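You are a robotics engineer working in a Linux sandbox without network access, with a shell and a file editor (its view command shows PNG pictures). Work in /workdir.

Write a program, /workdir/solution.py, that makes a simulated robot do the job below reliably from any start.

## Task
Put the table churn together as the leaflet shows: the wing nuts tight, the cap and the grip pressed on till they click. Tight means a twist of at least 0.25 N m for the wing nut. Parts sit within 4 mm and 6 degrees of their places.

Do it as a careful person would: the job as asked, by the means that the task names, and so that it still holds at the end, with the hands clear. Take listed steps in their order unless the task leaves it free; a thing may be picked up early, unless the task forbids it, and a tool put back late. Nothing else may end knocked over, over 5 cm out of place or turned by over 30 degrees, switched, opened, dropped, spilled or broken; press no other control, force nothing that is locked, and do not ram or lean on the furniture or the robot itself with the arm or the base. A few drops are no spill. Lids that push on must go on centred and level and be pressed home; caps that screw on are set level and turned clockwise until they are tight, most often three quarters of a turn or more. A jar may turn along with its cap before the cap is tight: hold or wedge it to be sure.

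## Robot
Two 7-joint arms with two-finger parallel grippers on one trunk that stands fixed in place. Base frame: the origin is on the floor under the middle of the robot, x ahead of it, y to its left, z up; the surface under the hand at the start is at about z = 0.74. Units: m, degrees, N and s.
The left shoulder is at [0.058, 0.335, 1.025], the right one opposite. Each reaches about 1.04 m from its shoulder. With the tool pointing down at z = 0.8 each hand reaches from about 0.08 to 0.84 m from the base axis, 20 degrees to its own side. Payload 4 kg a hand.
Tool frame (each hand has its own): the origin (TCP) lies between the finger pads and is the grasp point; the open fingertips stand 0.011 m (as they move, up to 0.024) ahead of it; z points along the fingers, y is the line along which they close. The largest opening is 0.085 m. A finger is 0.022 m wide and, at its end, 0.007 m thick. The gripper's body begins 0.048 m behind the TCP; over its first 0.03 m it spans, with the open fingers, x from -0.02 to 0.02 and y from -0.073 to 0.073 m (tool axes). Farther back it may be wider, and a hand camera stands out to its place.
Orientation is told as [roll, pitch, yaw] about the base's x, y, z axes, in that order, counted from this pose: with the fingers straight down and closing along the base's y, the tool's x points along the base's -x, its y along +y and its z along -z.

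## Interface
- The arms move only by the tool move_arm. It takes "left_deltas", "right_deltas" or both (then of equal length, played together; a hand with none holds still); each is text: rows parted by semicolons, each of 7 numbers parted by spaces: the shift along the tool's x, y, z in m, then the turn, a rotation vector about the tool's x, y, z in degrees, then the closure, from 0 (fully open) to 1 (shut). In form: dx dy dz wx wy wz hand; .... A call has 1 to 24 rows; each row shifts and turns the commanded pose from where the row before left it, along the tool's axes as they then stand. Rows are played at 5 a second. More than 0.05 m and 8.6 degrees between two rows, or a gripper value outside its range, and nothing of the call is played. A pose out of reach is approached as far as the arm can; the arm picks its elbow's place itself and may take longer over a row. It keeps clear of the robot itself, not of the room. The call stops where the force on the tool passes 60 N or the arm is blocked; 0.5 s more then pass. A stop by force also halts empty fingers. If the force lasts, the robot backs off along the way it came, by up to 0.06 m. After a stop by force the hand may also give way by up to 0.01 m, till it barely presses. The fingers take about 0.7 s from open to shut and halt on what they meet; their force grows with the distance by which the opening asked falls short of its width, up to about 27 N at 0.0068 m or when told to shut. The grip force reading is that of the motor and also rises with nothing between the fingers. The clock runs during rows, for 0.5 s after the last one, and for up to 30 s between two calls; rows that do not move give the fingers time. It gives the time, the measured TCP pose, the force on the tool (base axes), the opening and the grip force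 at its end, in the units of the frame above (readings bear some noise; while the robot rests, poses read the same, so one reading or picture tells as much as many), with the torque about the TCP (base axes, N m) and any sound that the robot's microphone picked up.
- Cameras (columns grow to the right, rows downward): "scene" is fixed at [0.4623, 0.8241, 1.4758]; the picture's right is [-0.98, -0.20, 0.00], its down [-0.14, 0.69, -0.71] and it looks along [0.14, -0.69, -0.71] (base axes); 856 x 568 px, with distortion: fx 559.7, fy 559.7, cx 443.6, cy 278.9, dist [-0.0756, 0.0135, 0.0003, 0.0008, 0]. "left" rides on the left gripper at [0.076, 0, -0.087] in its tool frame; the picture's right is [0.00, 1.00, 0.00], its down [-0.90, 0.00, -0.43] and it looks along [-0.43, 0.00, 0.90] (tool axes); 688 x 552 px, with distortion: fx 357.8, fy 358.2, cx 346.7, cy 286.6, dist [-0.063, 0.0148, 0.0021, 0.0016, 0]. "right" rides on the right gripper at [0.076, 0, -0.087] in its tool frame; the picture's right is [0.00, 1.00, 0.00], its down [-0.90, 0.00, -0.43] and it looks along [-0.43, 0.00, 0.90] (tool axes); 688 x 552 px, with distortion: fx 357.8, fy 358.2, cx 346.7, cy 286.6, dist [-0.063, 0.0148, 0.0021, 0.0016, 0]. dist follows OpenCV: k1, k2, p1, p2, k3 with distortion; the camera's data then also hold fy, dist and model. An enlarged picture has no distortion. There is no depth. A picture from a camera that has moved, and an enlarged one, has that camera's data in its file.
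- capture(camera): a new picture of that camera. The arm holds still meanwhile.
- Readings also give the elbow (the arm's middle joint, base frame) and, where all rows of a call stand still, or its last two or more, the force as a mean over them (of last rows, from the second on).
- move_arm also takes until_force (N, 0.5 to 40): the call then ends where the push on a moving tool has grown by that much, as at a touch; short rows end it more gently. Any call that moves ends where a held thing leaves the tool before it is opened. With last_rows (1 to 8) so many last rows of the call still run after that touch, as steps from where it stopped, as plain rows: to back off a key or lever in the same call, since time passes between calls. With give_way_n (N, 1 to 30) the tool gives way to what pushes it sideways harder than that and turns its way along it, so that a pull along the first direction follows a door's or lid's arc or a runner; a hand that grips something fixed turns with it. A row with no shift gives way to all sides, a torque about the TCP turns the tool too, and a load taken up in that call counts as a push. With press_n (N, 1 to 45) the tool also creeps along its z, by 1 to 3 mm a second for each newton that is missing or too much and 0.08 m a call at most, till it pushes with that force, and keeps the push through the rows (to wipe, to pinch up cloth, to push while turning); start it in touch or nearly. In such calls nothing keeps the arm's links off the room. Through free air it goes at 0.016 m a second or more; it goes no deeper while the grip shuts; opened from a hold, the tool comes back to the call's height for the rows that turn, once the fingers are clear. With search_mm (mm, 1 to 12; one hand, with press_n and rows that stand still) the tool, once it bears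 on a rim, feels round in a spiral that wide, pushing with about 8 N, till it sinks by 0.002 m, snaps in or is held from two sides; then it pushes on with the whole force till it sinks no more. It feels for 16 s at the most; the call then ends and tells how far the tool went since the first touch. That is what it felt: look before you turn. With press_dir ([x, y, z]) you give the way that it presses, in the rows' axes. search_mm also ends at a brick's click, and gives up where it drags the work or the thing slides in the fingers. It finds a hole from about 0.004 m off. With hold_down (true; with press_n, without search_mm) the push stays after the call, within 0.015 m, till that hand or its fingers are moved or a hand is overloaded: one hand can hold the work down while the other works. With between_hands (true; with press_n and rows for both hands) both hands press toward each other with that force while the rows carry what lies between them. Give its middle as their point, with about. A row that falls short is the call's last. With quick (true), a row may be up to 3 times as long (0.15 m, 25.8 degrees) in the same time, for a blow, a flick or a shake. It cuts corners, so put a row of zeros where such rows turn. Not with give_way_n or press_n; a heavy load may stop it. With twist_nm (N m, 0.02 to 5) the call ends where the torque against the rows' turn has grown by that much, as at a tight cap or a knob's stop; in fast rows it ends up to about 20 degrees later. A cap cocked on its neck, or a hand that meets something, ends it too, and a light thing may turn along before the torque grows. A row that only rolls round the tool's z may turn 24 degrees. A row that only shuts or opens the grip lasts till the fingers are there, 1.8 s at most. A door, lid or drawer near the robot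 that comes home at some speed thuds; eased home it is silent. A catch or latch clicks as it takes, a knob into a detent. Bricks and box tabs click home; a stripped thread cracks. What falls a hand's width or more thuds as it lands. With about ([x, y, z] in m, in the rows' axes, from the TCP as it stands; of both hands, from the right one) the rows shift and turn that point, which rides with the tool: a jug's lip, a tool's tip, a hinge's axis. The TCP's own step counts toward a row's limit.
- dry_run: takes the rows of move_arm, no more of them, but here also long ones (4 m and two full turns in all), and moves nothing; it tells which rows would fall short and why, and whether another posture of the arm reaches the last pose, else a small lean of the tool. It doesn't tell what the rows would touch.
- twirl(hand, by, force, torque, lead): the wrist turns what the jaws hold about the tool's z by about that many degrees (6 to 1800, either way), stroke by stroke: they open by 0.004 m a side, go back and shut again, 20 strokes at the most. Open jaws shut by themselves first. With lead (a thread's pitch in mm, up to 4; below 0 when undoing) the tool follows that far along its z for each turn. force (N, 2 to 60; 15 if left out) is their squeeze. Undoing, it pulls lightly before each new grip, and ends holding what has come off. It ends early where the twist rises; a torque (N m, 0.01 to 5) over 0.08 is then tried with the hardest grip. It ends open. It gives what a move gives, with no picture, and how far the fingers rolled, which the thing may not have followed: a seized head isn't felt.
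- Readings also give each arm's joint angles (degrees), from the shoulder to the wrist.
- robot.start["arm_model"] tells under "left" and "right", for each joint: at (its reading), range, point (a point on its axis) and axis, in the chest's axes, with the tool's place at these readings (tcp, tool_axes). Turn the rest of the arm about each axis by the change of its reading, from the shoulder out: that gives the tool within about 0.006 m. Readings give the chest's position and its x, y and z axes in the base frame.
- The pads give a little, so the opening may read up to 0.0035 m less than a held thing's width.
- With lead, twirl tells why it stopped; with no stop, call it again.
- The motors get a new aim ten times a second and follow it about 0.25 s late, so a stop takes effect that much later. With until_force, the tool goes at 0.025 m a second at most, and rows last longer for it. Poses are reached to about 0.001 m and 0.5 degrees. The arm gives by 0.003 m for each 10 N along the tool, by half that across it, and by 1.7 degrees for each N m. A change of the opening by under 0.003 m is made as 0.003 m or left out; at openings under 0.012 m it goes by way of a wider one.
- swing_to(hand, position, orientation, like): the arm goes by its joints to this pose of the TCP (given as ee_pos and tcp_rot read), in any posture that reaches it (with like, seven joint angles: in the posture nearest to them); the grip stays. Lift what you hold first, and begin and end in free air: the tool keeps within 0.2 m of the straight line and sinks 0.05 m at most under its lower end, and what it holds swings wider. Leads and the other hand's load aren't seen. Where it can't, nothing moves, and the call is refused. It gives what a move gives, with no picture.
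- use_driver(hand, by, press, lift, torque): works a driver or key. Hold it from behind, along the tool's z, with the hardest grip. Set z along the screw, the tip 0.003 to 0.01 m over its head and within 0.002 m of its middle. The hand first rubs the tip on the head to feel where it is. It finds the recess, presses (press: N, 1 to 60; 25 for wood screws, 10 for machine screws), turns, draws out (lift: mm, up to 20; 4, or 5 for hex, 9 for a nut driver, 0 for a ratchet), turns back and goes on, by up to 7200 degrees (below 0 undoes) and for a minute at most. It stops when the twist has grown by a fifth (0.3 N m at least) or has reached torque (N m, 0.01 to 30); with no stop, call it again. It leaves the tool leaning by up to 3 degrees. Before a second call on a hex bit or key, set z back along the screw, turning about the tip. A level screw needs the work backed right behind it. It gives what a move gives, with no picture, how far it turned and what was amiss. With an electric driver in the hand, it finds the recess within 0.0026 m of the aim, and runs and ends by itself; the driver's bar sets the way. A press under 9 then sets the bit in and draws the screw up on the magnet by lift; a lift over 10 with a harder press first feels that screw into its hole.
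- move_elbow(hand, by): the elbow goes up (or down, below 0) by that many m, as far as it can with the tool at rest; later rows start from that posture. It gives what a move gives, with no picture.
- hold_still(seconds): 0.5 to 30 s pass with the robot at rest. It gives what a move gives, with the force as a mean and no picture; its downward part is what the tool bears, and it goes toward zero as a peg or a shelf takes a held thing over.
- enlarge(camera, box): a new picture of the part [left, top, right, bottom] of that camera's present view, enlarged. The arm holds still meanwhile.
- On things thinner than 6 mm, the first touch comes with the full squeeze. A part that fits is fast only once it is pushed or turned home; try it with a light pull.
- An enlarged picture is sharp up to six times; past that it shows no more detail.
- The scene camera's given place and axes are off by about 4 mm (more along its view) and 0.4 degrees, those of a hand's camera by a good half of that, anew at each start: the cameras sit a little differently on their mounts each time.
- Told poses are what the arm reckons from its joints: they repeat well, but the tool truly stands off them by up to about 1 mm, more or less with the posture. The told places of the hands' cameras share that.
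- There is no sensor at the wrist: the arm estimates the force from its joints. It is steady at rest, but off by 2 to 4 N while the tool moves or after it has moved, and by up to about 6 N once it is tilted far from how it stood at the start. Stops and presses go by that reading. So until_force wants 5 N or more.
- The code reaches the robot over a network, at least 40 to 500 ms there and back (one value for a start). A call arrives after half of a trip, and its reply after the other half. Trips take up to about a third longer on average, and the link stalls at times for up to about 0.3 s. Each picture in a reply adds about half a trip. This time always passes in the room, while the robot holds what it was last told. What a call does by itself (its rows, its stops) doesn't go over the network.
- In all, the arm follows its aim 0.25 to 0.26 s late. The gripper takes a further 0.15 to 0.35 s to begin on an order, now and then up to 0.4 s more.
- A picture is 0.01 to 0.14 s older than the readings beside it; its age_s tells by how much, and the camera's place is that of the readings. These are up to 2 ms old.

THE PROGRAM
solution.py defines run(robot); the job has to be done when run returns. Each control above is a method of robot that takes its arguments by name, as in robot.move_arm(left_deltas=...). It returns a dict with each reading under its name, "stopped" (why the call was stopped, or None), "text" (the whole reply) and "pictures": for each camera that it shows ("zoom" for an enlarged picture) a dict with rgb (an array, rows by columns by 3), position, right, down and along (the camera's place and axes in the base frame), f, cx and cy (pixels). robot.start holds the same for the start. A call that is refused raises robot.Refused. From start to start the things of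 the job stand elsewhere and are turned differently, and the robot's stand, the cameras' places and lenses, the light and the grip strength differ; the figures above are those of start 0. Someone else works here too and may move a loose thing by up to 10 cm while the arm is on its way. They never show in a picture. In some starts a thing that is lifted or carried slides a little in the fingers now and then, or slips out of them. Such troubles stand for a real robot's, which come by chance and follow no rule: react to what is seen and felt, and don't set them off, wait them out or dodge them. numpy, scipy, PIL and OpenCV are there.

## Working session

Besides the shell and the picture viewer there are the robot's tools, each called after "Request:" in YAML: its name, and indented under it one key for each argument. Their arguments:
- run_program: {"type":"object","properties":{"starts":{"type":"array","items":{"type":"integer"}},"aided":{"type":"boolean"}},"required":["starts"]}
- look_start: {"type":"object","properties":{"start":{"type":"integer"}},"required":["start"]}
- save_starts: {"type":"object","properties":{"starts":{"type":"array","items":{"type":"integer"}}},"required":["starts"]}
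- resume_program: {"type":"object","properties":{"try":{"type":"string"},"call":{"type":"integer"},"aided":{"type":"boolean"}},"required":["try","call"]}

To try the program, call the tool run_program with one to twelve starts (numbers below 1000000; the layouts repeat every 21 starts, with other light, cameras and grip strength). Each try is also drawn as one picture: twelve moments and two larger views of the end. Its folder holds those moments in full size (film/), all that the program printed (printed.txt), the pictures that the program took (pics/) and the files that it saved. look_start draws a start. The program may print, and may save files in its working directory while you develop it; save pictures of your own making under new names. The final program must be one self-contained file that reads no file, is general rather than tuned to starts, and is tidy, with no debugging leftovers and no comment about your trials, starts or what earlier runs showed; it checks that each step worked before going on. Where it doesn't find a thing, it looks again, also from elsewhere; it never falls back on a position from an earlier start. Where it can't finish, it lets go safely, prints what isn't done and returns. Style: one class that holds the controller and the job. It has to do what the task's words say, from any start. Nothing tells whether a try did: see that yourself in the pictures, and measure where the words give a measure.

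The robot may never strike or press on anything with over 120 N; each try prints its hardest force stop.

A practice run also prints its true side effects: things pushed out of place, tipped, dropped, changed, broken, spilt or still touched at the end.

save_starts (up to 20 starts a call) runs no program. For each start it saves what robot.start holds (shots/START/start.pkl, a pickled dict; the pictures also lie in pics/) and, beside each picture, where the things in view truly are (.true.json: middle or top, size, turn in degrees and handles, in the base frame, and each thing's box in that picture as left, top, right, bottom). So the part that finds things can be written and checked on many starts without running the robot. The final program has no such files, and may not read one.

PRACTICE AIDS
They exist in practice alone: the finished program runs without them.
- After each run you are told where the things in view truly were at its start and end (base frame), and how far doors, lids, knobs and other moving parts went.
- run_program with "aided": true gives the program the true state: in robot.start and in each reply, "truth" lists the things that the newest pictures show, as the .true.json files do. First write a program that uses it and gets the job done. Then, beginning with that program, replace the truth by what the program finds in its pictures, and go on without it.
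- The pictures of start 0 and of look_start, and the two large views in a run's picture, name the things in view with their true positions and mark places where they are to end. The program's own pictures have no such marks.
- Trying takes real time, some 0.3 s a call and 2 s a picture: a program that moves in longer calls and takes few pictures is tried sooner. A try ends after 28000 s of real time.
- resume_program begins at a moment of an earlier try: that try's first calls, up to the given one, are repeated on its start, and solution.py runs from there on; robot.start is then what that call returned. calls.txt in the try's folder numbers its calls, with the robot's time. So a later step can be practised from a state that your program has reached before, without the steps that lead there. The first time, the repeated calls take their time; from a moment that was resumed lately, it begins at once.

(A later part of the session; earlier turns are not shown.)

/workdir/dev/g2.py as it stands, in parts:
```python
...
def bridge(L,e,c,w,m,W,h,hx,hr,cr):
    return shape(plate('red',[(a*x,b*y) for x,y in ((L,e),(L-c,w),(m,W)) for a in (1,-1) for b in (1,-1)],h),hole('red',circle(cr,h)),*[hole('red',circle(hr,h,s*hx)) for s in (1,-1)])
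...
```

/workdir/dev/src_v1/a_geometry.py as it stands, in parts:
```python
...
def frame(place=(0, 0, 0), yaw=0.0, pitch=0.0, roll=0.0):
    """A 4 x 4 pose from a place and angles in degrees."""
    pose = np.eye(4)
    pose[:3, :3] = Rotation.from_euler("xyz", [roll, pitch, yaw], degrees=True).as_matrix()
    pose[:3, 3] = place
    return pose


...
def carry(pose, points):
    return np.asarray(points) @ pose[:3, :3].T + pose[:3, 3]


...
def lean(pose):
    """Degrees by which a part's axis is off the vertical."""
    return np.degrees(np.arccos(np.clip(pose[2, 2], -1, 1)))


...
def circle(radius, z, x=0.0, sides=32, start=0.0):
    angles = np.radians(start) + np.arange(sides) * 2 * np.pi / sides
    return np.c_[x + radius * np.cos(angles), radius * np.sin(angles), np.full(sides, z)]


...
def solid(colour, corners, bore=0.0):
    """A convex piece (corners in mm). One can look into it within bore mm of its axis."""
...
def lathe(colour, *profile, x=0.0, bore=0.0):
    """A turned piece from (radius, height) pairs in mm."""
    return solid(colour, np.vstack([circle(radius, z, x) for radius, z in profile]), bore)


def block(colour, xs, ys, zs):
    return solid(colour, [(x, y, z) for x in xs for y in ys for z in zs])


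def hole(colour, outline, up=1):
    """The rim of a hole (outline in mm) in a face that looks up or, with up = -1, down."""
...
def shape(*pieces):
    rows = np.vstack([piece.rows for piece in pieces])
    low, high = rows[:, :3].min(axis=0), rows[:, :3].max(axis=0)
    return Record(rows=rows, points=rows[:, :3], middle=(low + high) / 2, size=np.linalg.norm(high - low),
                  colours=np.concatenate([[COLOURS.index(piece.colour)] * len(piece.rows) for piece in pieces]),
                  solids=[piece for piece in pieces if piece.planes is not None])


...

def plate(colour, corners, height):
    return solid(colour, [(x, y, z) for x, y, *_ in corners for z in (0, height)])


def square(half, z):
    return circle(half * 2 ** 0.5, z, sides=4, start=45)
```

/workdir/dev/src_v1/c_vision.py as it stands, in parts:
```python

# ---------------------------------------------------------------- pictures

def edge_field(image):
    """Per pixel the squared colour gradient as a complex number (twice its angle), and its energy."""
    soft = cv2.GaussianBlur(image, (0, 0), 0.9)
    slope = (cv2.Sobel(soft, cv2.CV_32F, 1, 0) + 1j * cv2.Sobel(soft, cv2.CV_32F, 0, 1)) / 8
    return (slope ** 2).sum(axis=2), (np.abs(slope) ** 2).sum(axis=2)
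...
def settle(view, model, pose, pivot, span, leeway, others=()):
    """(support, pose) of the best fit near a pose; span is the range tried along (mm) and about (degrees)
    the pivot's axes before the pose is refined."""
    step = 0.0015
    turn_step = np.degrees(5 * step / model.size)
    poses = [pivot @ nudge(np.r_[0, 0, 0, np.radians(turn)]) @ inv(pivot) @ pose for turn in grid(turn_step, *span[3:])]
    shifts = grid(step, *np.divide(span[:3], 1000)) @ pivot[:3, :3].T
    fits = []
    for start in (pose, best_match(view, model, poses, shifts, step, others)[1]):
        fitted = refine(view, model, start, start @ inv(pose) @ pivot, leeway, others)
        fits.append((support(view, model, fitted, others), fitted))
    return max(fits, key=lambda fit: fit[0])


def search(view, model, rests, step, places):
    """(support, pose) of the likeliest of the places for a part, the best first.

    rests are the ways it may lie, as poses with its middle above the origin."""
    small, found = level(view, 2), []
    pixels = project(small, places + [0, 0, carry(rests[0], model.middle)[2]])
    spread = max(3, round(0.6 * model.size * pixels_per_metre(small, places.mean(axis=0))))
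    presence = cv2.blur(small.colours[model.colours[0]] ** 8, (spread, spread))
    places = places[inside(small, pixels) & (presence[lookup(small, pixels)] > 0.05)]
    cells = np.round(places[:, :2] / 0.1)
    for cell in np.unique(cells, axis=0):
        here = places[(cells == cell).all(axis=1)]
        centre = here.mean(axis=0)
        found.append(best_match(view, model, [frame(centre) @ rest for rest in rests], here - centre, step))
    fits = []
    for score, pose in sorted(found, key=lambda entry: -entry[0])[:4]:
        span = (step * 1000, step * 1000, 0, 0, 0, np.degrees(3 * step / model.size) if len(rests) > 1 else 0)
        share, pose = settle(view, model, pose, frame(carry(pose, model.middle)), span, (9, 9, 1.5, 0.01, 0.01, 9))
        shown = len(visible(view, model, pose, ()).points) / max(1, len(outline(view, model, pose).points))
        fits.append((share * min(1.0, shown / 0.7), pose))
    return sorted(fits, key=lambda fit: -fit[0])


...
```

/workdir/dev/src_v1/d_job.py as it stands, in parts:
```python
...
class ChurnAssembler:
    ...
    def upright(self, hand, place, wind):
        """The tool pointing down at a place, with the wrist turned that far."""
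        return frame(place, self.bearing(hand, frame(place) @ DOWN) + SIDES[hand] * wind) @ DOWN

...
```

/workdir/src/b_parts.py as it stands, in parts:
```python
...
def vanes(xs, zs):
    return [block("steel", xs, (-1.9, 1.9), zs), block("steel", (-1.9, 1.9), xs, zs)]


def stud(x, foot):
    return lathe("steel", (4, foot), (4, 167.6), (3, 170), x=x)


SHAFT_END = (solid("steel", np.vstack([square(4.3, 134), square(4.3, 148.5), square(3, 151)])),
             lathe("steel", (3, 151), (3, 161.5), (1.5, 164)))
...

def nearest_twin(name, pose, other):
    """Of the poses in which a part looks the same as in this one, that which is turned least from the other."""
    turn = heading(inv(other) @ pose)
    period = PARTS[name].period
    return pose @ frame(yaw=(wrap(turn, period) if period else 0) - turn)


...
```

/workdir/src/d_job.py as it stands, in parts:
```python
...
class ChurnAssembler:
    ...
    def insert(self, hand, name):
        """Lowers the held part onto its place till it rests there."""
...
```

```bash
cd /workdir && sed -n 420,830p src/d_job.py
```

```text
        floor = lowest(spec.model, pose) + 0.002
        for pinch in pinches:
            for slant in slants:
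                tool = pose @ pinch @ frame(pitch=slant) @ DOWN @ frame((0, 0, spec.bite - fingertip(spec.width)))
                if tool[2, 2] < 0 and abs(tool[2, 1]) < 0.35 and pitch_allowed(np.degrees(np.arcsin(tool[2, 0]))):
                    tools.append(raised(tool, max(0.0, floor - lowest(gripper(round(spec.width * 1000)), tool))))
        return tools

    def seize(self, hand, name, tool):
        """Closes the fingers on a part near this tool pose, after a last look at it."""
        spec, grasp = PARTS[name], inv(self.loose[name]) @ tool
        back = frame((0, 0, carry(inv(grasp), spec.model.points)[:, 2].min() - fingertip(spec.width) - 0.02))
        self.fingers(hand, 0.085 if name == "can" else spec.opening + 0.015)
        self.travel(hand, tool @ back)
        pose = self.confirm(hand, name, self.loose[name])
        if pose is None or abs(lean(pose) - lean(self.loose[name])) > 15:
            raise RuntimeError(f"the {name} is no longer where it was")
        pose = nearest_twin(name, pose, self.loose[name])
        self.loose[name] = pose
        self.closure[hand] = 1 - spec.opening / 0.085
        self.go(hand, pose @ grasp @ back, exact=True)
        if self.lower(hand, pose @ grasp) > 0.004:
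            raise RuntimeError(f"the fingers met something over the {name}")
        self.fingers(hand, 0)
        if not self.holds(hand, name):
            raise RuntimeError(f"the fingers missed the {name}")
        return inv(grasp)

    def lift(self, hand, name, tool):
        """Takes hold of a loose part; one that lies on the churn is first eased off it."""
        in_hand = self.seize(hand, name, tool)
        if self.on_churn(name) and not self.move(hand, self.tool(hand) @ frame((0, 0, -0.02)), step=0.005, until_force=9):
            self.fitted[name] = inv(self.tub) @ self.loose.pop(name)
            raise RuntimeError(f"the {name} does not come off the churn")
        self.held[hand] = (name, in_hand)

    def on_churn(self, name):
        pose = self.loose.get(name)
        return pose is not None and apart(pose, self.tub) < (0.11 if pose[2, 3] > TABLE + 0.1 else 0.04)

    def pick_up(self, hand, name):
        """Takes a part so that it can go straight onto its place; where that can't be done, shifts it first."""
        def cost(tool):
            in_hand = inv(tool) @ pose
            return (self.effort(hand, name, tool) + 10 * self.strain(hand, raised(tool, 0.1)) + 2 * abs(in_hand[0, 2])
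                    + min(self.seat_cost(hand, name, seat, in_hand) for seat in self.seats(name)))

        for tries_left in (3, 2, 1, 0):
            if not self.on_churn(name):
                self.find(hand, name)
            pose, options = self.loose[name], []
            for slants in [(0,)] + ([] if name in (*STUD_AT, *PUSH_FITS) else [(-15, 15), (-30, 30)]):
                if lean(pose) < 45 and not (options and options[0][0] < 1):
                    options += [(cost(tool), tool) for tool in self.grasps(name, pose, slants)]
                    options.sort(key=lambda option: option[0])
            if options and (options[0][0] < 1.5 or not tries_left or not self.shift(hand, name, options[0][0])):
                return self.lift(hand, name, options[0][1])
            if not options and not self.shift(hand, name, np.inf):
                break
        raise RuntimeError(f"the {name} cannot be taken as it lies")

    def stands(self, hand, name, in_hand):
        """(cost, tool pose) for setting a part down on a free place: upright if the wrist allows, else on its side."""
        spec, options = PARTS[name], []
        slant = np.degrees(np.arctan2(in_hand[0, 2], -in_hand[2, 2]))
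        pitch = next((pitch for pitch in (slant, slant - 90, slant + 90) if pitch_allowed(pitch)), None)
        taken = [carry(pose, PARTS[other].model.middle) for other, pose in self.loose.items() if other != name]
        for owner, home in self.homes.items():
            if pitch is None or PARTS[owner].hand != hand or any(np.linalg.norm((home - other)[:2]) < 0.04 for other in taken):
                continue
            for wind in range(10, 320, 30):
                tool = self.pointing(hand, home, wind, pitch)
                low = min(lowest(spec.model, tool @ in_hand), lowest(gripper(round(spec.width * 1000)), tool))
                tool = frame((*(home - carry(tool @ in_hand, spec.model.middle))[:2], TABLE + 0.004 - low)) @ tool
                sideways = abs(pitch) / 90 * abs(wind - 120) / 150
                far = 30 * self.strain(hand, self.pointing(hand, (*home[:2], TABLE + 0.15), 90))
                options.append((self.effort(hand, name, tool) + sideways + far + 2 * (pitch != slant)
                                + apart(frame(home), self.loose[name]), tool))
        return options

    def shift(self, hand, name, bar):
        """Moves a part that is toppled, hemmed in or far off to a free place, if that costs less than the bar."""
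        pose = self.loose[name]
        slants = [sign * slant for sign in (1, -1) for slant in (0, 25, 40, 50, 65, 90, 115, 155)]
        picks = sorted(((self.effort(hand, name, tool), tool) for tool in self.grasps(name, pose, slants)), key=lambda pick: pick[0])
        best = {}
        for cost, tool in picks:
            best.setdefault(round((inv(tool) @ pose)[0, 2] * 10 + (inv(tool) @ pose)[2, 2] * 300), (cost, tool))
        plans = [(cost + min([option[0] for option in self.stands(hand, name, inv(tool) @ pose)], default=np.inf), tool)
                 for cost, tool in best.values() if cost < 3]
        cost, tool = min(plans, key=lambda plan: plan[0], default=(np.inf, None))
        if cost >= bar - 0.5:
            return False
        self.lift(hand, name, tool)
        self.go(hand, self.above(hand, self.tool(hand)))
        self.see_held(hand)
        self.set_down(hand)
        return True

    def set_down(self, hand):
        """Lowers what the hand holds onto a free place till it is felt, and lets go."""
        name, in_hand = self.held[hand]
        options = self.stands(hand, name, in_hand)
        goal = min(options, key=lambda option: option[0])[1] if options else self.loose[name] @ inv(in_hand)
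        self.travel(hand, raised(goal, 0.06))
        self.lower(hand, raised(goal, -0.008), 6)
        self.loose[name] = self.tool(hand) @ in_hand
        self.fitted.pop(name, None)
        self.let_go(hand, PARTS[name].opening + 0.008)

    # ------------------------------------------------------------ fitting

    def seats(self, name):
        """The poses that a part may take on the churn."""
        spec = PARTS[name]
        place, yaw = carry(self.tub, (STUD_AT.get(name, 0), 0, spec.seat)), heading(self.tub)
        under = {"dasher": "can", "lid": "can", "crank": "dasher", "cap": "dasher", "grip": "crank"}.get(name)
        if under in self.fitted:
            below = self.tub @ self.fitted[under]
            place[:2] = carry(below, {"can": (0, 0, 0.1), "dasher": (0, 0, 0.15), "crank": (CRANK_THROW, 0, 0.035)}[under])[:2]
            if name == "crank":
                yaw += wrap(heading(below) - yaw, 90)
        return [frame(place, yaw + turn) for turn in range(0, 360, {"dasher": 90, "bridge": 180, "crank": 180}.get(name, 15))]

    def seat_cost(self, hand, name, seat, in_hand):
        pose = seat @ inv(in_hand)
        cost = 100 * self.strain(hand, raised(pose, PARTS[name].entry + 0.01))
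        cost += abs(self.wind(hand, pose) - 60) / (200 if name in STUD_AT else 2000)
        if name == "can":
            cost += abs((inv(self.tub) @ pose)[0, 1]) / 2
        if name == "crank":
            cost += np.linalg.norm(self.to_wrist(hand, seat @ frame((CRANK_THROW, 0, 0)) @ DOWN)) - 0.5
        return cost

    def see_peg(self, hand, name):
        """Measures the stud, shaft or pin that a part goes onto."""
        if name in STUD_AT:
            model, pose, owner = SHAPES["stud"], self.tub @ frame((STUD_AT[name], 0, 0)), "tub"
        else:
            owner = "crank" if name == "grip" else "dasher"
            model, pose = SHAPES["crank" if name == "grip" else "shaft end"], self.tub @ self.fitted[owner]
        others = self.assembly(owner) + self.load(hand, self.tool(hand))
        pivot = frame(carry(pose, model.middle))
        span = (4, 4, 0, 0, 0, {"crank": 45, "grip": 8}.get(name, 0))
        share, found = settle(self.look_at(hand, model, pose), model, pose, pivot, span, (5, 5, 0.3, 0.1, 0.1, 9), others)
        if share < HINTED:
            raise RuntimeError(f"the place of the {name} cannot be made out")
        if owner == "tub":
            self.tub = frame(carry(found, model.middle) - pivot[:3, 3]) @ self.tub
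        else:
            self.fitted[owner] = inv(self.tub) @ found

    def line_up(self, hand, name):
        """Brings the held part over its measured place; gives that place."""
        def hover(seat):
            return self.above(hand, seat @ inv(self.held[hand][1]))

        self.fitted.pop(name, None)
        for _ in range(3):
            seat = min(self.seats(name), key=lambda other: self.seat_cost(hand, name, other, self.held[hand][1]))
            level_axes = frame(yaw=heading(hover(seat)))
            aside = [frame(carry(level_axes, (0.025, side * 0.035, 0))) @ hover(seat) for side in (1, -1)]
            self.travel(hand, min(aside, key=lambda pose: np.linalg.norm(self.to_wrist(hand, pose))))
            before = self.tub
            self.see_held(hand)
            self.find_tub(hand)
            if self.tub_strain(self.tub) > self.tub_strain(before) + 0.012:
                raise RuntimeError("the tub has been moved out of reach")
            if apart(before, self.tub) < 0.015:
                break
        if name in (*STUD_AT, "crank", *PUSH_FITS):
            self.see_peg(hand, name)
        seat = min(self.seats(name), key=lambda other: abs(wrap(heading(other) - heading(seat))))
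        self.travel(hand, hover(seat))
        self.see_held(hand)
        return seat

    def insert(self, hand, name):
        """Lowers the held part onto its place till it rests there."""
        spec = PARTS[name]
        for _ in range(3):
            seat = self.line_up(hand, name)
            self.fitted[name] = inv(self.tub) @ seat
            goal = seat @ inv(self.held[hand][1])
            self.go(hand, raised(goal, spec.entry), exact=True)
            short = self.lower(hand, raised(goal, -0.006)) - 0.006
            if short > spec.proud and self.holds(hand, name):
                short = self.wiggle(hand, raised(goal, -0.006)) - 0.006
            if not self.holds(hand, name):
                raise RuntimeError(f"the {name} slipped out of the fingers")
            if -0.0045 < short < spec.proud:
                del self.held[hand]
                return
        raise RuntimeError(f"the {name} does not go onto its place")

    def wiggle(self, hand, goal):
        """Eases a part that rests on an edge to all sides, with slight twists, till it sinks."""
        height = self.tool(hand)[2, 3] - goal[2, 3]
        for x, y, turn in ((1, 0, 3), (-1, 0, -3), (0, 1, 6), (0, -1, -6)):
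            aim = frame(goal[:3, 3] + [x * 0.0013, y * 0.0013, 0], turn) @ frame(-goal[:3, 3]) @ goal
            self.move(hand, raised(aim, height + 0.002))
            if self.lower(hand, aim) < height - 0.003:
                return self.lower(hand, goal)
        return height

    def inspect(self, hand, name, proud):
        """Looks whether a part sits on its place, at most that much too high; if not, it counts as loose again."""
        spec, model = PARTS[name], PARTS[name].model
        self.fingers(hand, 0.085)
        place = (*(self.tub @ self.fitted[name])[:2, 3], self.safe_height(hand, DOWN) + 0.02)
        self.travel(hand, self.pointing(hand, place, np.clip(self.wind(hand, self.tool(hand)), 10, 310)))
        self.find_tub(hand)
        pose, others = self.tub @ self.fitted[name], self.assembly(name)
        view, pivot = self.look_at(hand, model, pose, 0.02), frame(carry(pose, model.middle))
        turn = 90 if name in STUD_AT else 10 if spec.period else 0
        share, found = settle(view, model, pose, pivot, (4, 4, 1000 * proud, 0, 0, turn), ANY_WAY, others)
        if share < CLEAR:
            wide = settle(view, model, raised(pose, 0.012), raised(pivot, 0.012), (15, 15, 15, 10, 10, turn), ANY_WAY, others)
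            share, found = wide if wide[0] > share + 0.05 else (share, found)
        seat = self.seats(name)[0]
        if share > HINTED and apart(found, seat) < 0.004 and -0.003 < (found - seat)[2, 3] < proud and lean(found) < 5:
            self.fitted[name] = inv(self.tub) @ found
            return True
        del self.fitted[name]
        if share > FOUND:
            self.loose[name] = found
        return False

    def press_home(self, hand, limit):
        """Pushes straight down till a click is heard or the push reaches the limit (N), then eases off."""
        for _ in range(12):
            if self.clicked() or self.push(hand) > limit:
                break
            self.play(hand, [(0, 0, 0.001, 0, 0, 0)] * 2)
        self.play(hand, [(0, 0, -0.0003 * max(0.0, self.push(hand) - 3), 0, 0, 0)])

    def clicked(self):
        return "snap" in self.heard or "click" in self.heard

    def press_with_fingertips(self, hand, name):
        """Presses on a part's top with the shut fingers, harder than the grip can push."""
        top = carry(self.tub @ self.fitted[name], (0, 0, PARTS[name].model.points[:, 2].max() + fingertip(0.01)))
        pose = self.pointing(hand, top, self.wind(hand, self.tool(hand)))
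        self.fingers(hand, 0)
        self.travel(hand, raised(pose, 0.015), exact=True)
        if self.lower(hand, raised(pose, -0.005)) > 0.001:
            self.press_home(hand, 50)
        self.let_go(hand, 0)

    def screw_down(self, hand, name):
        """Turns the nut in the fingers half a turn at a time till it is tight."""
        spec, start = PARTS[name], self.tool(hand)
        seated = self.tub[2, 3] + spec.seat + spec.pinch - spec.bite + fingertip(spec.width)
        for stroke in range(1, 19):
            if self.stroke(hand):
                nut = frame((*self.tool(hand)[:2, 3], self.tub[2, 3] + spec.seat), heading(self.tool(hand)))
                self.fitted[name] = inv(self.tub) @ nut
                self.let_go(hand, 0.05)
                return
            self.fingers(hand, 0.05)
            self.play(hand, [(0, 0, 0, 0, 0, -22.5)] * 8)
            axis = frame((*start[:2, 3], max(seated, start[2, 3] - stroke * THREAD_PITCH / 2)), heading(self.tool(hand))) @ DOWN
            if np.linalg.norm((axis - self.tool(hand))[:3, 3]) > 0.0012:
                self.move(hand, axis)
            self.fingers(hand, 0)
            if not self.holds(hand, name):
                break
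        raise RuntimeError(f"the {name} did not get tight")

    def stroke(self, hand):
        """Turns the nut to the end of the wrist's stroke; tells whether it got tight on the way."""
        for _ in range(5):
            left = 240 - self.wind(hand, self.tool(hand))
            count = int(np.ceil(left / 15))
            if left < 2 or self.play(hand, [np.array([0, 0, THREAD_PITCH / 360, 0, 0, 1]) * left / count] * count, twist_nm=0.35):
                break
            if self.tighten(hand):
                return True
        return self.twist(hand) > 0.25 and self.tighten(hand)

    def tighten(self, hand):
        """Turns on in small steps till the nut takes about twice the twist that counts as tight."""
        twists = []
        while len(twists) < 14 and (len(twists) < 7 or max(twists[-2:]) > 0.2):
            self.play(hand, [(0, 0, 0, 0, 0, 1.5)] * 2)
            twists.append(self.twist(hand))
            if twists[-1] > 0.52:
                return True
        return np.mean(twists[-5:]) > 0.38

    def fit(self, name):
        """One step of the leaflet, taken up from wherever the part is now."""
        spec, hand = PARTS[name], PARTS[name].hand
        self.bring_tub_near(0.012)
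        in_place = name in self.fitted and self.inspect(hand, name, spec.proud)
        self.heard = ""
        if not in_place:
            self.pick_up(hand, name)
            self.insert(hand, name)
        if name in STUD_AT:
            if in_place:
                self.loose[name] = self.tub @ self.fitted[name]
                self.seize(hand, name, min(self.grasps(name, self.loose[name], (0,)), key=lambda tool: abs(self.wind(hand, tool) - 100)))
                self.loose[name] = frame(self.homes[name])
            self.screw_down(hand, name)
        elif name in PUSH_FITS:
            if not in_place:
                self.press_home(hand, 20)
                self.let_go(hand, spec.opening)
            if not self.clicked():
                self.press_with_fingertips(hand, name)
            if not self.clicked():
                raise RuntimeError(f"the {name} did not click")
        elif not in_place:
            self.let_go(hand, spec.opening - 0.008)
            if not self.inspect(hand, name, spec.proud):
                raise RuntimeError(f"the {name} does not sit on its place")
        self.loose.pop(name, None)
        self.done.add(name)

    def square_crank(self):
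        """Turns the crank by its grip till it stands across the bridge, as the leaflet shows it."""
        hand, spec = "right", PARTS["grip"]
        self.bring_tub_near(0.012)
        for _ in range(3):
            self.fingers(hand, 0.085)
            over = carry(self.tub @ self.fitted["crank"], (CRANK_THROW / 2, 0, 0))
            self.travel(hand, self.pointing(hand, (*over[:2], self.safe_height(hand, DOWN) + 0.02), 130))
            self.find_tub(hand)
            crank = self.see_crank(hand)
            if abs(wrap(heading(crank) - heading(self.tub) - 90, 180)) < 3:
                return
            hub = frame(crank[:3, 3])
            height = spec.seat - PARTS["crank"].seat + spec.pinch - spec.bite + fingertip(spec.width)
            start = self.pointing(hand, carry(hub @ frame(yaw=heading(crank)), (CRANK_THROW, 0, height)), 130)
            turn = min((wrap(heading(self.tub) + side - heading(crank)) for side in (90, -90)),
                       key=lambda by: np.linalg.norm(self.to_wrist(hand, hub @ frame(yaw=by) @ inv(hub) @ start)) + abs(by) / 500)
            self.fingers(hand, spec.opening)
            self.travel(hand, raised(start, 0.04), exact=True)
            self.lower(hand, start)
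            self.fingers(hand, 0)
            if self.holds(hand, "grip"):
                play = np.copysign(CRANK_PLAY, turn)
                about = [float(value) for value in carry(inv(self.tool(hand)), hub[:3, 3]) * [1, 1, 0]]
                self.play(hand, [(0, 0, 0, 0, 0, -(turn + play) / 18)] * 18 + [np.zeros(6)] * 2 + [(0, 0, 0, 0, 0, play / 2)] * 2, about=about)
                self.swing_crank(hub @ frame(yaw=turn) @ inv(hub))
            self.let_go(hand, spec.opening)
        raise RuntimeError("the crank does not stand across the bridge")

    def swing_crank(self, change):
        for name in ("crank", "grip"):
            self.fitted[name] = inv(self.tub) @ change @ self.tub @ self.fitted[name]

    def see_crank(self, hand):
        """Measures how the crank stands on the finished churn."""
        model, pose = SHAPES["crank"], self.tub @ self.fitted["crank"]
        view, pivot = self.look_at(hand, model, pose, 0.03), frame(pose[:3, 3])
        for turn in (12, 180):
            share, found = settle(view, model, pose, pivot, (3, 3, 0, 0, 0, turn), (3, 3, 1, 1, 1, 9), self.assembly("crank"))
            if share > FOUND:
                self.swing_crank(found @ inv(pose))
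                return found
        raise RuntimeError("the crank cannot be made out")

    # ------------------------------------------------------------ the job

    def attempt(self, step, *arguments):
        """Does a step, and after a mishap frees the hand and does it again."""
        for _ in range(6):
            try:
                step(*arguments)
                return True
            except (RuntimeError, self.robot.Refused) as trouble:
                print(f"Trouble: {trouble}")
                self.free_hand()
        return False

    def free_hand(self):
        """Sets down whatever the working hand still carries and draws it up, open."""
        hand = self.working
        for _ in range(2 if hand else 0):
            try:
                if hand in self.held:
                    self.fingers(hand, 0)
                if hand in self.held and self.opening(hand) > 0.0012:
                    self.set_down(hand)
                else:
                    self.let_go(hand, 0 if self.opening(hand) < 0.0012 else min(0.085, self.opening(hand) + 0.015))
                return
            except (RuntimeError, self.robot.Refused) as trouble:
                print(f"Trouble: {trouble}")

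    def run(self):
        steps = [("bringing the tub within reach", self.bring_tub_near),
                 *[(f"setting up the {hand} camera", self.calibrate_camera, hand) for hand in ("right", "left")],
                 *[(f"the {name}", self.fit, name) for name in PARTS if name != "tub"],
                 ("turning the crank across the bridge", self.square_crank)]
        while steps and self.attempt(*steps[0][1:]):
            steps.pop(0)
        if self.working:
            self.attempt(self.park, self.working)
        print("Not done: " + ", ".join(step[0] for step in steps) if steps else "The churn is put together.")


def run(robot):
    ChurnAssembler(robot).run()
```

```bash
cd /workdir && cat dev/hooks.py dev/build.py dev/lg.sh dev/vv.py dev/t7.py dev/ov.py
```

```text
# ======== development only
import pickle, time, traceback
np.set_printoptions(precision=1, suppress=True, linewidth=200)
_DEV = Record(n=0, me=None, truth={}, t0=time.time())
def _p(pose): return '%s y%.1f l%.1f' % (pose[:3, 3] * 1000, heading(pose), lean(pose))
def _name(model): return [k for k, v in SHAPES.items() if v is model][0]
def _log(*a): print('%6.1f' % _DEV.me.readings['clock'], *a)
def _draw(view, seen):
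    im = np.clip(255 * (view.image[..., ::-1] / 255) ** 0.8, 0, 255).astype(np.uint8).copy()
    for p, n in zip(seen.pixels, seen.normals):
        a, b = p + 1j * n * 1.5, p - 1j * n * 1.5
        cv2.line(im, (int(a.real * 16), int(a.imag * 16)), (int(b.real * 16), int(b.imag * 16)), (0, 255, 0), 1, cv2.LINE_AA, 4)
    return im
_settle, _search = settle, search
_quiet = [False]
def settle(view, model, pose, pivot, span, leeway, others=()):
    share, found = _settle(view, model, pose, pivot, span, leeway, others)
    if not _quiet[0]:
        _DEV.n += 1
        d = inv(pivot) @ found @ inv(pose) @ pivot
        _log('  fit#%d v%d %s %.2f' % (_DEV.n, view.id, _name(model), share), _p(found), 'moved', d[:3, 3] * 1000, Rotation.from_matrix(d[:3, :3]).as_rotvec(degrees=True))
        cv2.imwrite('f%03d.jpg' % _DEV.n, _draw(view, visible(view, model, found, others)))
        pickle.dump((view.id, _name(model), pose, pivot, span, leeway, [(_name(m), p) for m, p in others]), open('f%03d.pkl' % _DEV.n, 'wb'))
    return share, found
def search(view, model, rests, step, places):
    _quiet[0] = True; t = time.process_time()
    try: fits = _search(view, model, rests, step, places)
    finally: _quiet[0] = False
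    _log('  search v%d %s %.1fs' % (view.id, _name(model), time.process_time() - t), ' | '.join('%.2f %s' % (s, _p(p)) for s, p in fits[:2]))
    return fits
class Dev(ChurnAssembler):
    views = 0; shut_at = 0
    def take(self, reply):
        if reply.get('stopped'): _log('  STOP', reply['stopped'][:110])
        if reply.get('heard'): _log('  HEARD', reply['heard'])
        if 'out of reach' in reply['text']: _log('  REACH', [l for l in reply['text'].split('\n') if 'out of reach' in l][0][:120])
        for t in reply.get('truth') or []: _DEV.truth[t['name'] + ('%.1f' % t['centre'][2] if 'nut' in t['name'] else '')] = t
        r = super().take(reply)
        if 'left the tool' in (reply.get('stopped') or ''):
            h = 'left' if '(left' in reply['stopped'] else 'right'
            _log('  SLIP', self.held.get(h, '?')[0], 'since shut %.1f' % (self.readings['clock'] - self.shut_at), self.state(h), 'grip', self.readings[h + '_finger_force'])
            key = self.held.get(h, ' ?')[0].split()[-1]
            for t in reply.get('truth') or []:
                if t['name'].endswith(key): _log('  TRUE', t['name'], t['centre'], t['yaw'], t['tilt'])
        return r
    def view_of(self, hand, picture):
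        v = super().view_of(hand, picture); self.views += 1; v.id = self.views
        pickle.dump(({**picture, 'rgb': cv2.imencode('.jpg', picture['rgb'], [1, 97])[1]}, self.tool(hand), self.opening(hand), self.mount_error[hand]), open('v%03d.pkl' % v.id, 'wb'))
        return v
    def state(self, h):
        r = self.readings
        return 'tcp %s F %s Mz %.2f o %.1f J %s' % (_p(self.tool(h) @ DOWN), np.array(r[h + '_contact_force']), r[h + '_moment'][2], r[h + '_opening'] * 1000, [int(j) for j in r[h + '_joint angles']])
    def lower(self, hand, goal, force=7):
        e = (self.tool(hand) - goal)[:3, 3] * 1000
        r = super().lower(hand, goal, force); _log('  lower from', e, 'to', (self.tool(hand) - goal)[:3, 3] * 1000, self.state(hand)); return r
    def play(self, hand, rows, **k):
        r = super().play(hand, rows, **k)
        if 'twist_nm' in k or (len(rows) == 2 and np.any(rows[1])) or 'about' in k: _log('  play', self.state(hand))
        return r
    def fingers(self, hand, width):
        super().fingers(hand, width)
        if width == 0 and hand not in self.held: self.shut_at = self.readings['clock']; _log('  shut', self.state(hand))
    def calibrate_camera(self, hand):
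        super().calibrate_camera(hand); e = self.mount_error[hand]; _log('  cal', e[:3] * 1000, (np.degrees(e[3:]) * 100).round(), _p(self.tub))
    def lift(self, hand, name, tool):
        ih = inv(tool) @ self.loose[name]
        _log('  lift', name, _p(self.loose[name]), 'tool', _p(tool @ DOWN), 'wind %.0f slant %.0f effort %.2f' % (self.wind(hand, tool), np.degrees(np.arctan2(ih[0, 2], -ih[2, 2])), self.effort(hand, name, tool))); super().lift(hand, name, tool)
    def slide_tub(self, hand, goal):
        _log('  slide', hand, _p(self.tub), '->', _p(goal), 'strain %.3f -> %.3f' % (self.tub_strain(self.tub), self.tub_strain(goal))); super().slide_tub(hand, goal)
    def attempt(self, step, *a):
        _log('=== ', step.__name__, *a, 'real %.0f cpu %.0f' % (time.time() - _DEV.t0, time.process_time()))
        r = super().attempt(step, *a)
        if a and _DEV.truth and a[0] in PARTS:
            for k, t in _DEV.truth.items():
                if a[0].split()[-1] == t['name'].split()[-1] or 'tub' in k: _log('  TRUE', k, t['centre'], t['yaw'], t['tilt'], t['foot_top_z'])
        return r
def run(robot):
    _DEV.me = Dev(robot)
    try: _DEV.me.run()
    except Exception: traceback.print_exc(); print(traceback.format_exc())
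    print('-' * 2500)
import sys,glob
s=''.join(open(f).read() for f in sorted(glob.glob('/workdir/src/*.py')))
open('/workdir/dev/sol.py','w').write(s)
for a in sys.argv[1:]: s+=open('/workdir/dev/%s.py'%('hooks' if a=='dev' else a)).read()
open('/workdir/solution.py','w').write(s); compile(s,'solution.py','exec')
#!/bin/bash
# lg.sh run [from] [to] : terse log
awk -v a=${2:-0} -v b=${3:-99999} '{ if ($1+0==$1) t=$1+0; if (t>=a && t<=b && $0!="." && $0 !~ /^-----/) print }' /workdir/runs/$1/printed.txt | sed -e 's/STOP stopped in row \([0-9]*\) (\([a-z]*\) hand): the force on the tool changed.*/touch \1/' -e 's/  */ /g' -e 's/\[ /[/g' | cut -c1-${W:-150}
import sys,pickle,cv2,numpy as np
sys.path.insert(0,'/workdir/dev')
import sol
def load(run,i):
    pic,tool,op,me=pickle.load(open('/workdir/runs/%s/v%03d.pkl'%(run,i),'rb'))
    pic['rgb']=cv2.imdecode(pic['rgb'],1)
    v=sol.correct(sol.make_view(pic,tool,op),me); v.opening=op; return v
if __name__=='__main__':
    run=sys.argv[1]; ims=[]
    for i in sys.argv[3:]:
        v=load(run,int(i)); im=v.image[...,::-1].astype(np.uint8).copy(); cv2.putText(im,i,(5,25),0,0.9,(0,255,0),2); ims.append(cv2.resize(im,(516,414),interpolation=cv2.INTER_AREA))
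        print(i,(v.tool[:3,3]*1000).round(),round(sol.heading(v.tool)))
    c=int(sys.argv[2])
    while len(ims)%c: ims.append(ims[0]*0)
    cv2.imwrite('/workdir/view/a.png',np.vstack([np.hstack(ims[k:k+c]) for k in range(0,len(ims),c)]))
import sys,time,pickle; sys.path.insert(0,'/workdir/dev')
from ov import *
from lay import truth
class R: start={}
# search for the lying dasher
me=ChurnAssembler(R); me.tub=frame((.554,.006,.74),72)
ims=[]
for i in (39,40,41):
    v=load('018_start3',i); t=time.time(); f=me.spot(v,'dasher',v.tool[:3,3],.26)
    print(i,'%.1fs'%(time.time()-t),' | '.join('%.2f %s l%.0f'%(s,(carry(p,SHAPES['dasher'].middle)*1000).round(),lean(p)) for s,p in f[:3])); ims.append(overlay(v,SHAPES['dasher'],f[0][1]))
    if i==39: best=f[0][1]
sheet(ims,3)
def plan(me,hand,name):
    def lift(h,n,tool):
        ih=inv(tool)@me.loose[n]; print('  pick',(tool[:3,3]*1000).round(),'wind %.0f pitch %.0f slant %.0f eff %.2f'%(me.wind(h,tool),np.degrees(np.arcsin(tool[2,0])),np.degrees(np.arctan2(ih[0,2],-ih[2,2])),me.effort(h,n,tool)),end=' ')
        c,tool=min(me.stands(h,n,ih),key=lambda o:o[0]); print('-> place',(tool[:3,3]*1000).round(),'wind %.0f pitch %.0f cost %.2f lean %.0f'%(me.wind(h,tool),np.degrees(np.arcsin(tool[2,0])),c,lean(tool@ih))); raise StopIteration
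    me.lift=lift; t=time.time()
    try: print(me.shift(hand,name,np.inf))
    except StopIteration: pass
    return time.time()-t
me.homes={'can':np.array([.605,.39,.79]),'dasher':np.array([.553,.281,.82]),'lid':np.array([.463,.361,.757])}; me.loose={'lid':frame((.463,.361,.744)),'dasher':best}
print(plan(me,'left','dasher'))
for a in range(0,360,45):
    me.loose['dasher']=frame((.553,.281,.744),a)@frame((.12,0,0))@rests('dasher')[1][0]; print(a,end=''); plan(me,'left','dasher')
me.homes={'bridge':np.array([.562,-.195,.75]),'crank':np.array([.463,-.301,.76]),'first nut':np.array([.644,-.268,.75]),'cap':np.array([.574,-.261,.75]),'grip':np.array([.557,-.331,.76])}
for a in range(0,360,45):
    me.loose={'grip':frame((.557,-.331,.744),a)@rests('grip')[1][0]}; print(a,end=''); plan(me,'right','grip')
for k in (1,2):
    me.loose={'cap':frame((.574,-.261,.744),30)@rests('cap')[k][0]}; print('cap',end=''); print(plan(me,'right','cap'))
import sys,time; sys.path.insert(0,'/workdir/dev')
from vv import *
from sol import *
def overlay(v,model,pose,others=(),size=420):
    seen=visible(v,model,pose,others); px=project(v,carry(pose,model.points))
    lo=np.array([px.real.min(),px.imag.min()]); hi=np.array([px.real.max(),px.imag.max()]); c=(lo+hi)/2; k=size/((hi-lo).max()*1.25)
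    M=np.array([[k,0,size/2-k*c[0]],[0,k,size/2-k*c[1]]]); im=cv2.warpAffine(np.clip(255*(v.image[...,::-1]/255)**.75,0,255).astype(np.uint8),M,(size,size),flags=cv2.INTER_CUBIC)
    if len(seen.points)>=12:
        near=max(1.0,0.0004*pixels_per_metre(v,seen.points.mean(0))); off,clear=edge_offsets(v,seen,round(near)+1); full=level(v,1)
        col=full.colours[(seen.colours,*lookup(full,seen.pixels-(near+.7)*seen.normals))]
        for p,o,cl,co in zip(seen.pixels,off,clear,col):
            colr=(0,0,255) if abs(o)>=near else (255,0,255) if co<.3 else (255,255,0) if cl<.5 else (0,255,0)
            cv2.circle(im,(int((k*(p.real-c[0])+size/2)*16),int((k*(p.imag-c[1])+size/2)*16)),24,colr,-1,cv2.LINE_AA,4)
    cv2.putText(im,'%.2f'%support(v,model,pose,others),(4,18),0,.6,(0,255,0),2)
    return im
def sheet(ims,c):
    ims=list(ims)
    while len(ims)%c: ims.append(ims[0]*0)
    cv2.imwrite('/workdir/view/a.png',np.vstack([np.hstack(ims[k:k+c]) for k in range(0,len(ims),c)]))
```

```bash
cd /workdir && cat > /tmp/ed.py <<'EOF'
def sub(path, pairs):
    s = open(path).read()
    for a, b in pairs:
        assert s.count(a) == 1, (path, a, s.count(a))
        s = s.replace(a, b)
    open(path, 'w').write(s)
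EOF
cp /tmp/ed.py dev/ed.py
cat > /tmp/e1.py <<'EOF'
import sys; sys.path.insert(0,'/workdir/dev')
from ed import sub
sub('src/a_geometry.py', [
('''def plate(colour, corners, height):
    return solid(colour, [(x, y, z) for x, y, *_ in corners for z in (0, height)])
''','''def lowest(model, pose):
    return carry(pose, model.points)[:, 2].min()


def plate(colour, corners, zs):
    return solid(colour, [(x, y, z) for x, y, *_ in corners for z in zs])
'''),
])
s = open('src/b_parts.py').read()
i = s.index('SHAFT_END = ')
s = s[:i] + '''def bridge(foot):
    corners = [(a * x, b * y) for x, y in ((106, 9), (100, 14), (7, 19.8)) for a in (1, -1) for b in (1, -1)]
    holes = [hole("red", circle(radius, foot + 14, x)) for radius, x in ((6.9, 0), (4.75, 93), (4.75, -93))]
    return plate("red", corners, (foot, foot + 14)), *holes


TUB = (lathe("yellow", (72, 0), (81, 115), bore=72), hole("yellow", circle(71.9, 115)),
       lathe("steel", (53, 29.3), (53, 29.6), bore=46.5), hole("steel", circle(46.5, 29.6)),
       *[block("red", (side * 79.2, side * 102.4), (-10.4, 10.4), (74, 142.5)) for side in (1, -1)],
       stud(93, 142.5), stud(-93, 142.5))
SHAFT_END = (solid("steel", np.vstack([square(4.3, 134), square(4.3, 148.5), square(3, 151)])),
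             lathe("steel", (3, 151), (3, 161.5), (1.5, 164)))
SHAPES = {
    "tub": shape(*TUB),
    "bridged tub": shape(*TUB, *bridge(142)),
    "can": shape(lathe("steel", (44.9, 0), (44.9, 105), bore=41.9), hole("steel", circle(41.9, 105))),
    "dasher": shape(lathe("steel", (6, 0), (6, 134)), *SHAFT_END, *vanes((-30.8, 30.8), (0, 12.7)),
                    *vanes((-30.8, 30.8), (36.6, 43.8)), *vanes((-30.8, 30.8), (68.6, 79.8)),
                    *vanes((30.8, 39.8), (0, 79.8)), *vanes((-39.8, -30.8), (0, 79.8))),
    "lid": shape(lathe("blue", (40, 0), (41, 8)), lathe("blue", (46.9, 8), (46.9, 11)),
                 lathe("blue", (14.9, 11), (14.9, 27)), hole("blue", circle(6.9, 27))),
    "bridge": shape(*bridge(0)),
    "nut": shape(lathe("brass", (9, 0), (9, 10.5)), hole("brass", circle(4.4, 10.5)), hole("brass", circle(4.4, 0), -1),
                 *[solid("brass", [(side * x, y, z) for y in (2, -2) for x, z in
                                   ((7, 2.2), (16.5, 6), (18.9, 19.3), (12.9, 19.3), (7, 10.5))]) for side in (1, -1)]),
    "crank": shape(plate("black", np.vstack([circle(14, 0, sides=12), circle(11, 0, 55, sides=12)]), (0, 15)),
                   hole("black", square(4.65, 15)), hole("black", square(4.65, 0), -1),
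                   lathe("steel", (4, 15), (4, 42.8), (2.5, 45), x=55)),
    "cap": shape(lathe("blue", (11, 0), (11, 12), (10.2, 14.7), (5, 16))),
    "grip": shape(lathe("brown", (12.5, 0), (12.5, 34.5), (11.8, 39.5), (10.2, 43), (7.5, 46))),
    "stud": shape(stud(0, 156)),
    "shaft end": shape(*SHAFT_END),
}


def part(model, hand, period, step, seat=0.0, entry=0.02, proud=0.003, hold=(0, 0, 0), opening=0.0, falls=()):
    """period: the turn after which it looks the same (0 if round); step: the grid it is sought on.
    seat: its foot above the table when fitted; entry: from how far above that it is lowered gently;
    proud: how far above its seat it may come to rest when it is set on.
    hold: its width where it is pinched, that spot's height, and how far the fingertips reach past it;
    opening: how wide the fingers come down; falls: the ways it may lie other than upright."""
    width, pinch, bite = hold
    return Record(model=SHAPES[model], hand=hand, period=period, step=step, seat=seat, entry=entry, proud=proud,
                  width=width, pinch=pinch, bite=bite, opening=opening, falls=falls)


ON_SIDE, ON_HEAD = frame(pitch=90), frame(pitch=180)
NUT = part("nut", "right", 180, 0.002, 0.156, proud=0.0095, hold=(0.018, 0.006, 0.003), opening=0.036)
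PARTS = {
    "tub": part("tub", "left", 180, 0.006),
    "can": part("can", "left", 0, 0.004, 0.014, 0.028, hold=(0.003, 0.091, 0.014), opening=0.03, falls=[ON_SIDE]),
    "dasher": part("dasher", "left", 90, 0.004, 0.018, 0.108, hold=(0.012, 0.12, 0.012), opening=0.04,
                   falls=[ON_SIDE @ frame(yaw=45)]),
    "lid": part("lid", "left", 0, 0.005, 0.111, 0.077, hold=(0.0298, 0.02, 0.006), opening=0.055),
    "bridge": part("bridge", "right", 180, 0.005, 0.142, 0.046, hold=(0.0396, 0.007, 0.004), opening=0.062),
    "first nut": NUT,
    "second nut": NUT,
    "crank": part("crank", "right", 360, 0.003, 0.156, 0.032, hold=(0.028, 0.007, 0.004), opening=0.046),
    "cap": part("cap", "right", 0, 0.003, 0.171, 0.018, 0.006, (0.022, 0.009, 0.005), 0.04, [ON_SIDE, ON_HEAD]),
    "grip": part("grip", "right", 0, 0.003, 0.171, 0.036, 0.006, (0.025, 0.028, 0.008), 0.043, [ON_SIDE]),
}
STUD_AT = {"first nut": 0.093, "second nut": -0.093}
PUSH_FITS = ("cap", "grip")
CAN_WALL, TUB_WALL = 0.0434, 0.0765
CRANK_THROW = 0.055
CRANK_PLAY = 6        # degrees that the crank turns before the dasher follows
THREAD_PITCH = 0.0012
TABLE = 0.74
ARM = 0.722           # from the shoulder to the wrist, at ease
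HAND = 0.3095         # from the wrist to the TCP
SIDES = {"left": 1, "right": -1}
OTHER = {"left": "right", "right": "left"}


@lru_cache(maxsize=None)
def rests(name):
    """For each way that a part may lie, its poses at all turns, with its middle above the origin."""
    spec, groups = PARTS[name], []
    turn_step = min(15, np.degrees(5 * spec.step / spec.model.size))
    for way in (frame(), *spec.falls):
        period = spec.period if abs(way[2, 2]) > 0.99 else 360
        way = frame((*-carry(way, spec.model.middle)[:2], -lowest(spec.model, way))) @ way
        groups.append([frame(yaw=turn) @ way for turn in np.arange(0, max(period, 1), turn_step)])
    return groups


''' + s[s.index('def nearest_twin'):]
open('src/b_parts.py','w').write(s)
sub('src/c_vision.py', [
('''# ---------------------------------------------------------------- pictures
''','''# ---------------------------------------------------------------- pictures

HINTED, FOUND, CLEAR = 0.28, 0.45, 0.68    # shares of a model's edges that a picture bears out
ANY_WAY = (7, 7, 5, 4, 4, 9)

'''),
('''    step = 0.0015
''','''    step = max(0.0015, max(span[:3]) / 5000)
'''),
('''def search(view, model, rests, step, places):''','''def leeway_at(pose):
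    """A part that stands can only shift and turn on the table; one that has toppled can also roll."""
    return (9, 9, 2, 0.01, 0.01, 9) if lean(pose) < 0.5 else ANY_WAY


def search(view, model, lies, step, places):'''),
('''    rests are the ways it may lie, as poses with its middle above the origin."""''','''    lies are the poses that it may have, with its middle above the origin."""'''),
('carry(rests[0], model.middle)[2]','carry(lies[0], model.middle)[2]'),
('[frame(centre) @ rest for rest in rests]','[frame(centre) @ lie for lie in lies]'),
('if len(rests) > 1 else 0','if len(lies) > 1 else 0'),
('span, (9, 9, 1.5, 0.01, 0.01, 9))','span, leeway_at(pose))'),
])
EOF
python3 /tmp/e1.py && python3 dev/build.py dev && time OMP_NUM_THREADS=1 python3 dev/t7.py
```

```text
39 9.6s 0.38 [623. 304. 774.] l90 | 0.37 [689. 353. 774.] l89 | 0.36 [772.  32. 771.] l89
40 9.6s 0.38 [690. 353. 773.] l88 | 0.37 [688. 357. 772.] l89 | 0.31 [628. 296. 772.] l92
41 7.0s 0.34 [688. 352. 774.] l91 | 0.31 [626. 301. 771.] l91 | 0.31 [774. 118. 772.] l90
  pick [586. 276. 783.] wind 62 pitch -40 slant 50 eff 0.10 -> place [598. 396. 872.] wind 104 pitch 50 cost 0.20 lean 0
0.14584064483642578
0  pick [711. 281. 785.] wind 5 pitch 0 slant -90 eff 0.00 -> place [591. 284. 785.] wind 9 pitch 0 cost 2.04 lean 90
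45  pick [668. 396. 784.] wind 213 pitch -25 slant 65 eff 0.33 -> place [547. 290. 869.] wind 94 pitch 65 cost 0.15 lean 0
90  pick [553. 450. 779.] wind 51 pitch 65 slant -25 eff 0.03 -> place [556. 277. 875.] wind 140 pitch -25 cost 0.15 lean 0
135  pick [434. 400. 779.] wind 79 pitch 65 slant -25 eff 0.48 -> place [556. 277. 875.] wind 140 pitch -25 cost 0.15 lean 0
180  pick [395. 281. 785.] wind 9 pitch 0 slant 90 eff 0.01 -> place [515. 278. 785.] wind 11 pitch -0 cost 2.05 lean 90
225  pick [438. 166. 784.] wind 87 pitch -25 slant 65 eff 0.06 -> place [547. 290. 869.] wind 94 pitch 65 cost 0.15 lean 0
270  pick [553. 134. 779.] wind 81 pitch 65 slant 155 eff 0.05 -> place [568. 258. 779.] wind 100 pitch 65 cost 2.15 lean 90
315  pick [665. 169. 785.] wind 150 pitch 0 slant 90 eff 0.10 -> place [515. 278. 785.] wind 11 pitch -0 cost 2.05 lean 90
0  pick [ 569. -331.  773.] wind 180 pitch -25 slant 65 eff 0.12 -> place [ 547. -344.  779.] wind 94 pitch 65 cost 0.13 lean 0
45  pick [ 565. -323.  773.] wind 145 pitch -25 slant 65 eff 0.10 -> place [ 547. -344.  779.] wind 94 pitch 65 cost 0.13 lean 0
90  pick [ 557. -319.  773.] wind 106 pitch -25 slant 65 eff 0.07 -> place [ 547. -344.  779.] wind 94 pitch 65 cost 0.13 lean 0
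135  pick [ 549. -323.  773.] wind 60 pitch -25 slant 65 eff 0.04 -> place [ 547. -344.  779.] wind 94 pitch 65 cost 0.13 lean 0
180  pick [ 545. -331.  773.] wind 1 pitch -25 slant 65 eff 0.00 -> place [ 547. -344.  779.] wind 94 pitch 65 cost 0.13 lean 0
225  pick [ 544. -344.  767.] wind 99 pitch 65 slant -25 eff 0.07 -> place [ 564. -323.  786.] wind 140 pitch -25 cost 0.14 lean 0
270  pick [ 557. -350.  767.] wind 59 pitch 65 slant -25 eff 0.04 -> place [ 564. -323.  786.] wind 140 pitch -25 cost 0.14 lean 0
315  pick [ 569. -343.  770.] wind 30 pitch 50 slant -40 eff 0.02 -> place [ 566. -320.  784.] wind 144 pitch -40 cost 0.15 lean 0
cap  pick [ 582. -257.  773.] wind 163 pitch -25 slant 65 eff 0.11 -> place [ 565. -276.  765.] wind 95 pitch 65 cost 0.12 lean 0
0.2439737319946289
cap  pick [ 566. -261.  773.] wind 11 pitch -25 slant 155 eff 0.01 -> place [ 563. -279.  765.] wind 95 pitch 65 cost 2.12 lean 90
0.09886765480041504
real	0m30.968s
user	0m30.820s
sys	0m0.120s
```

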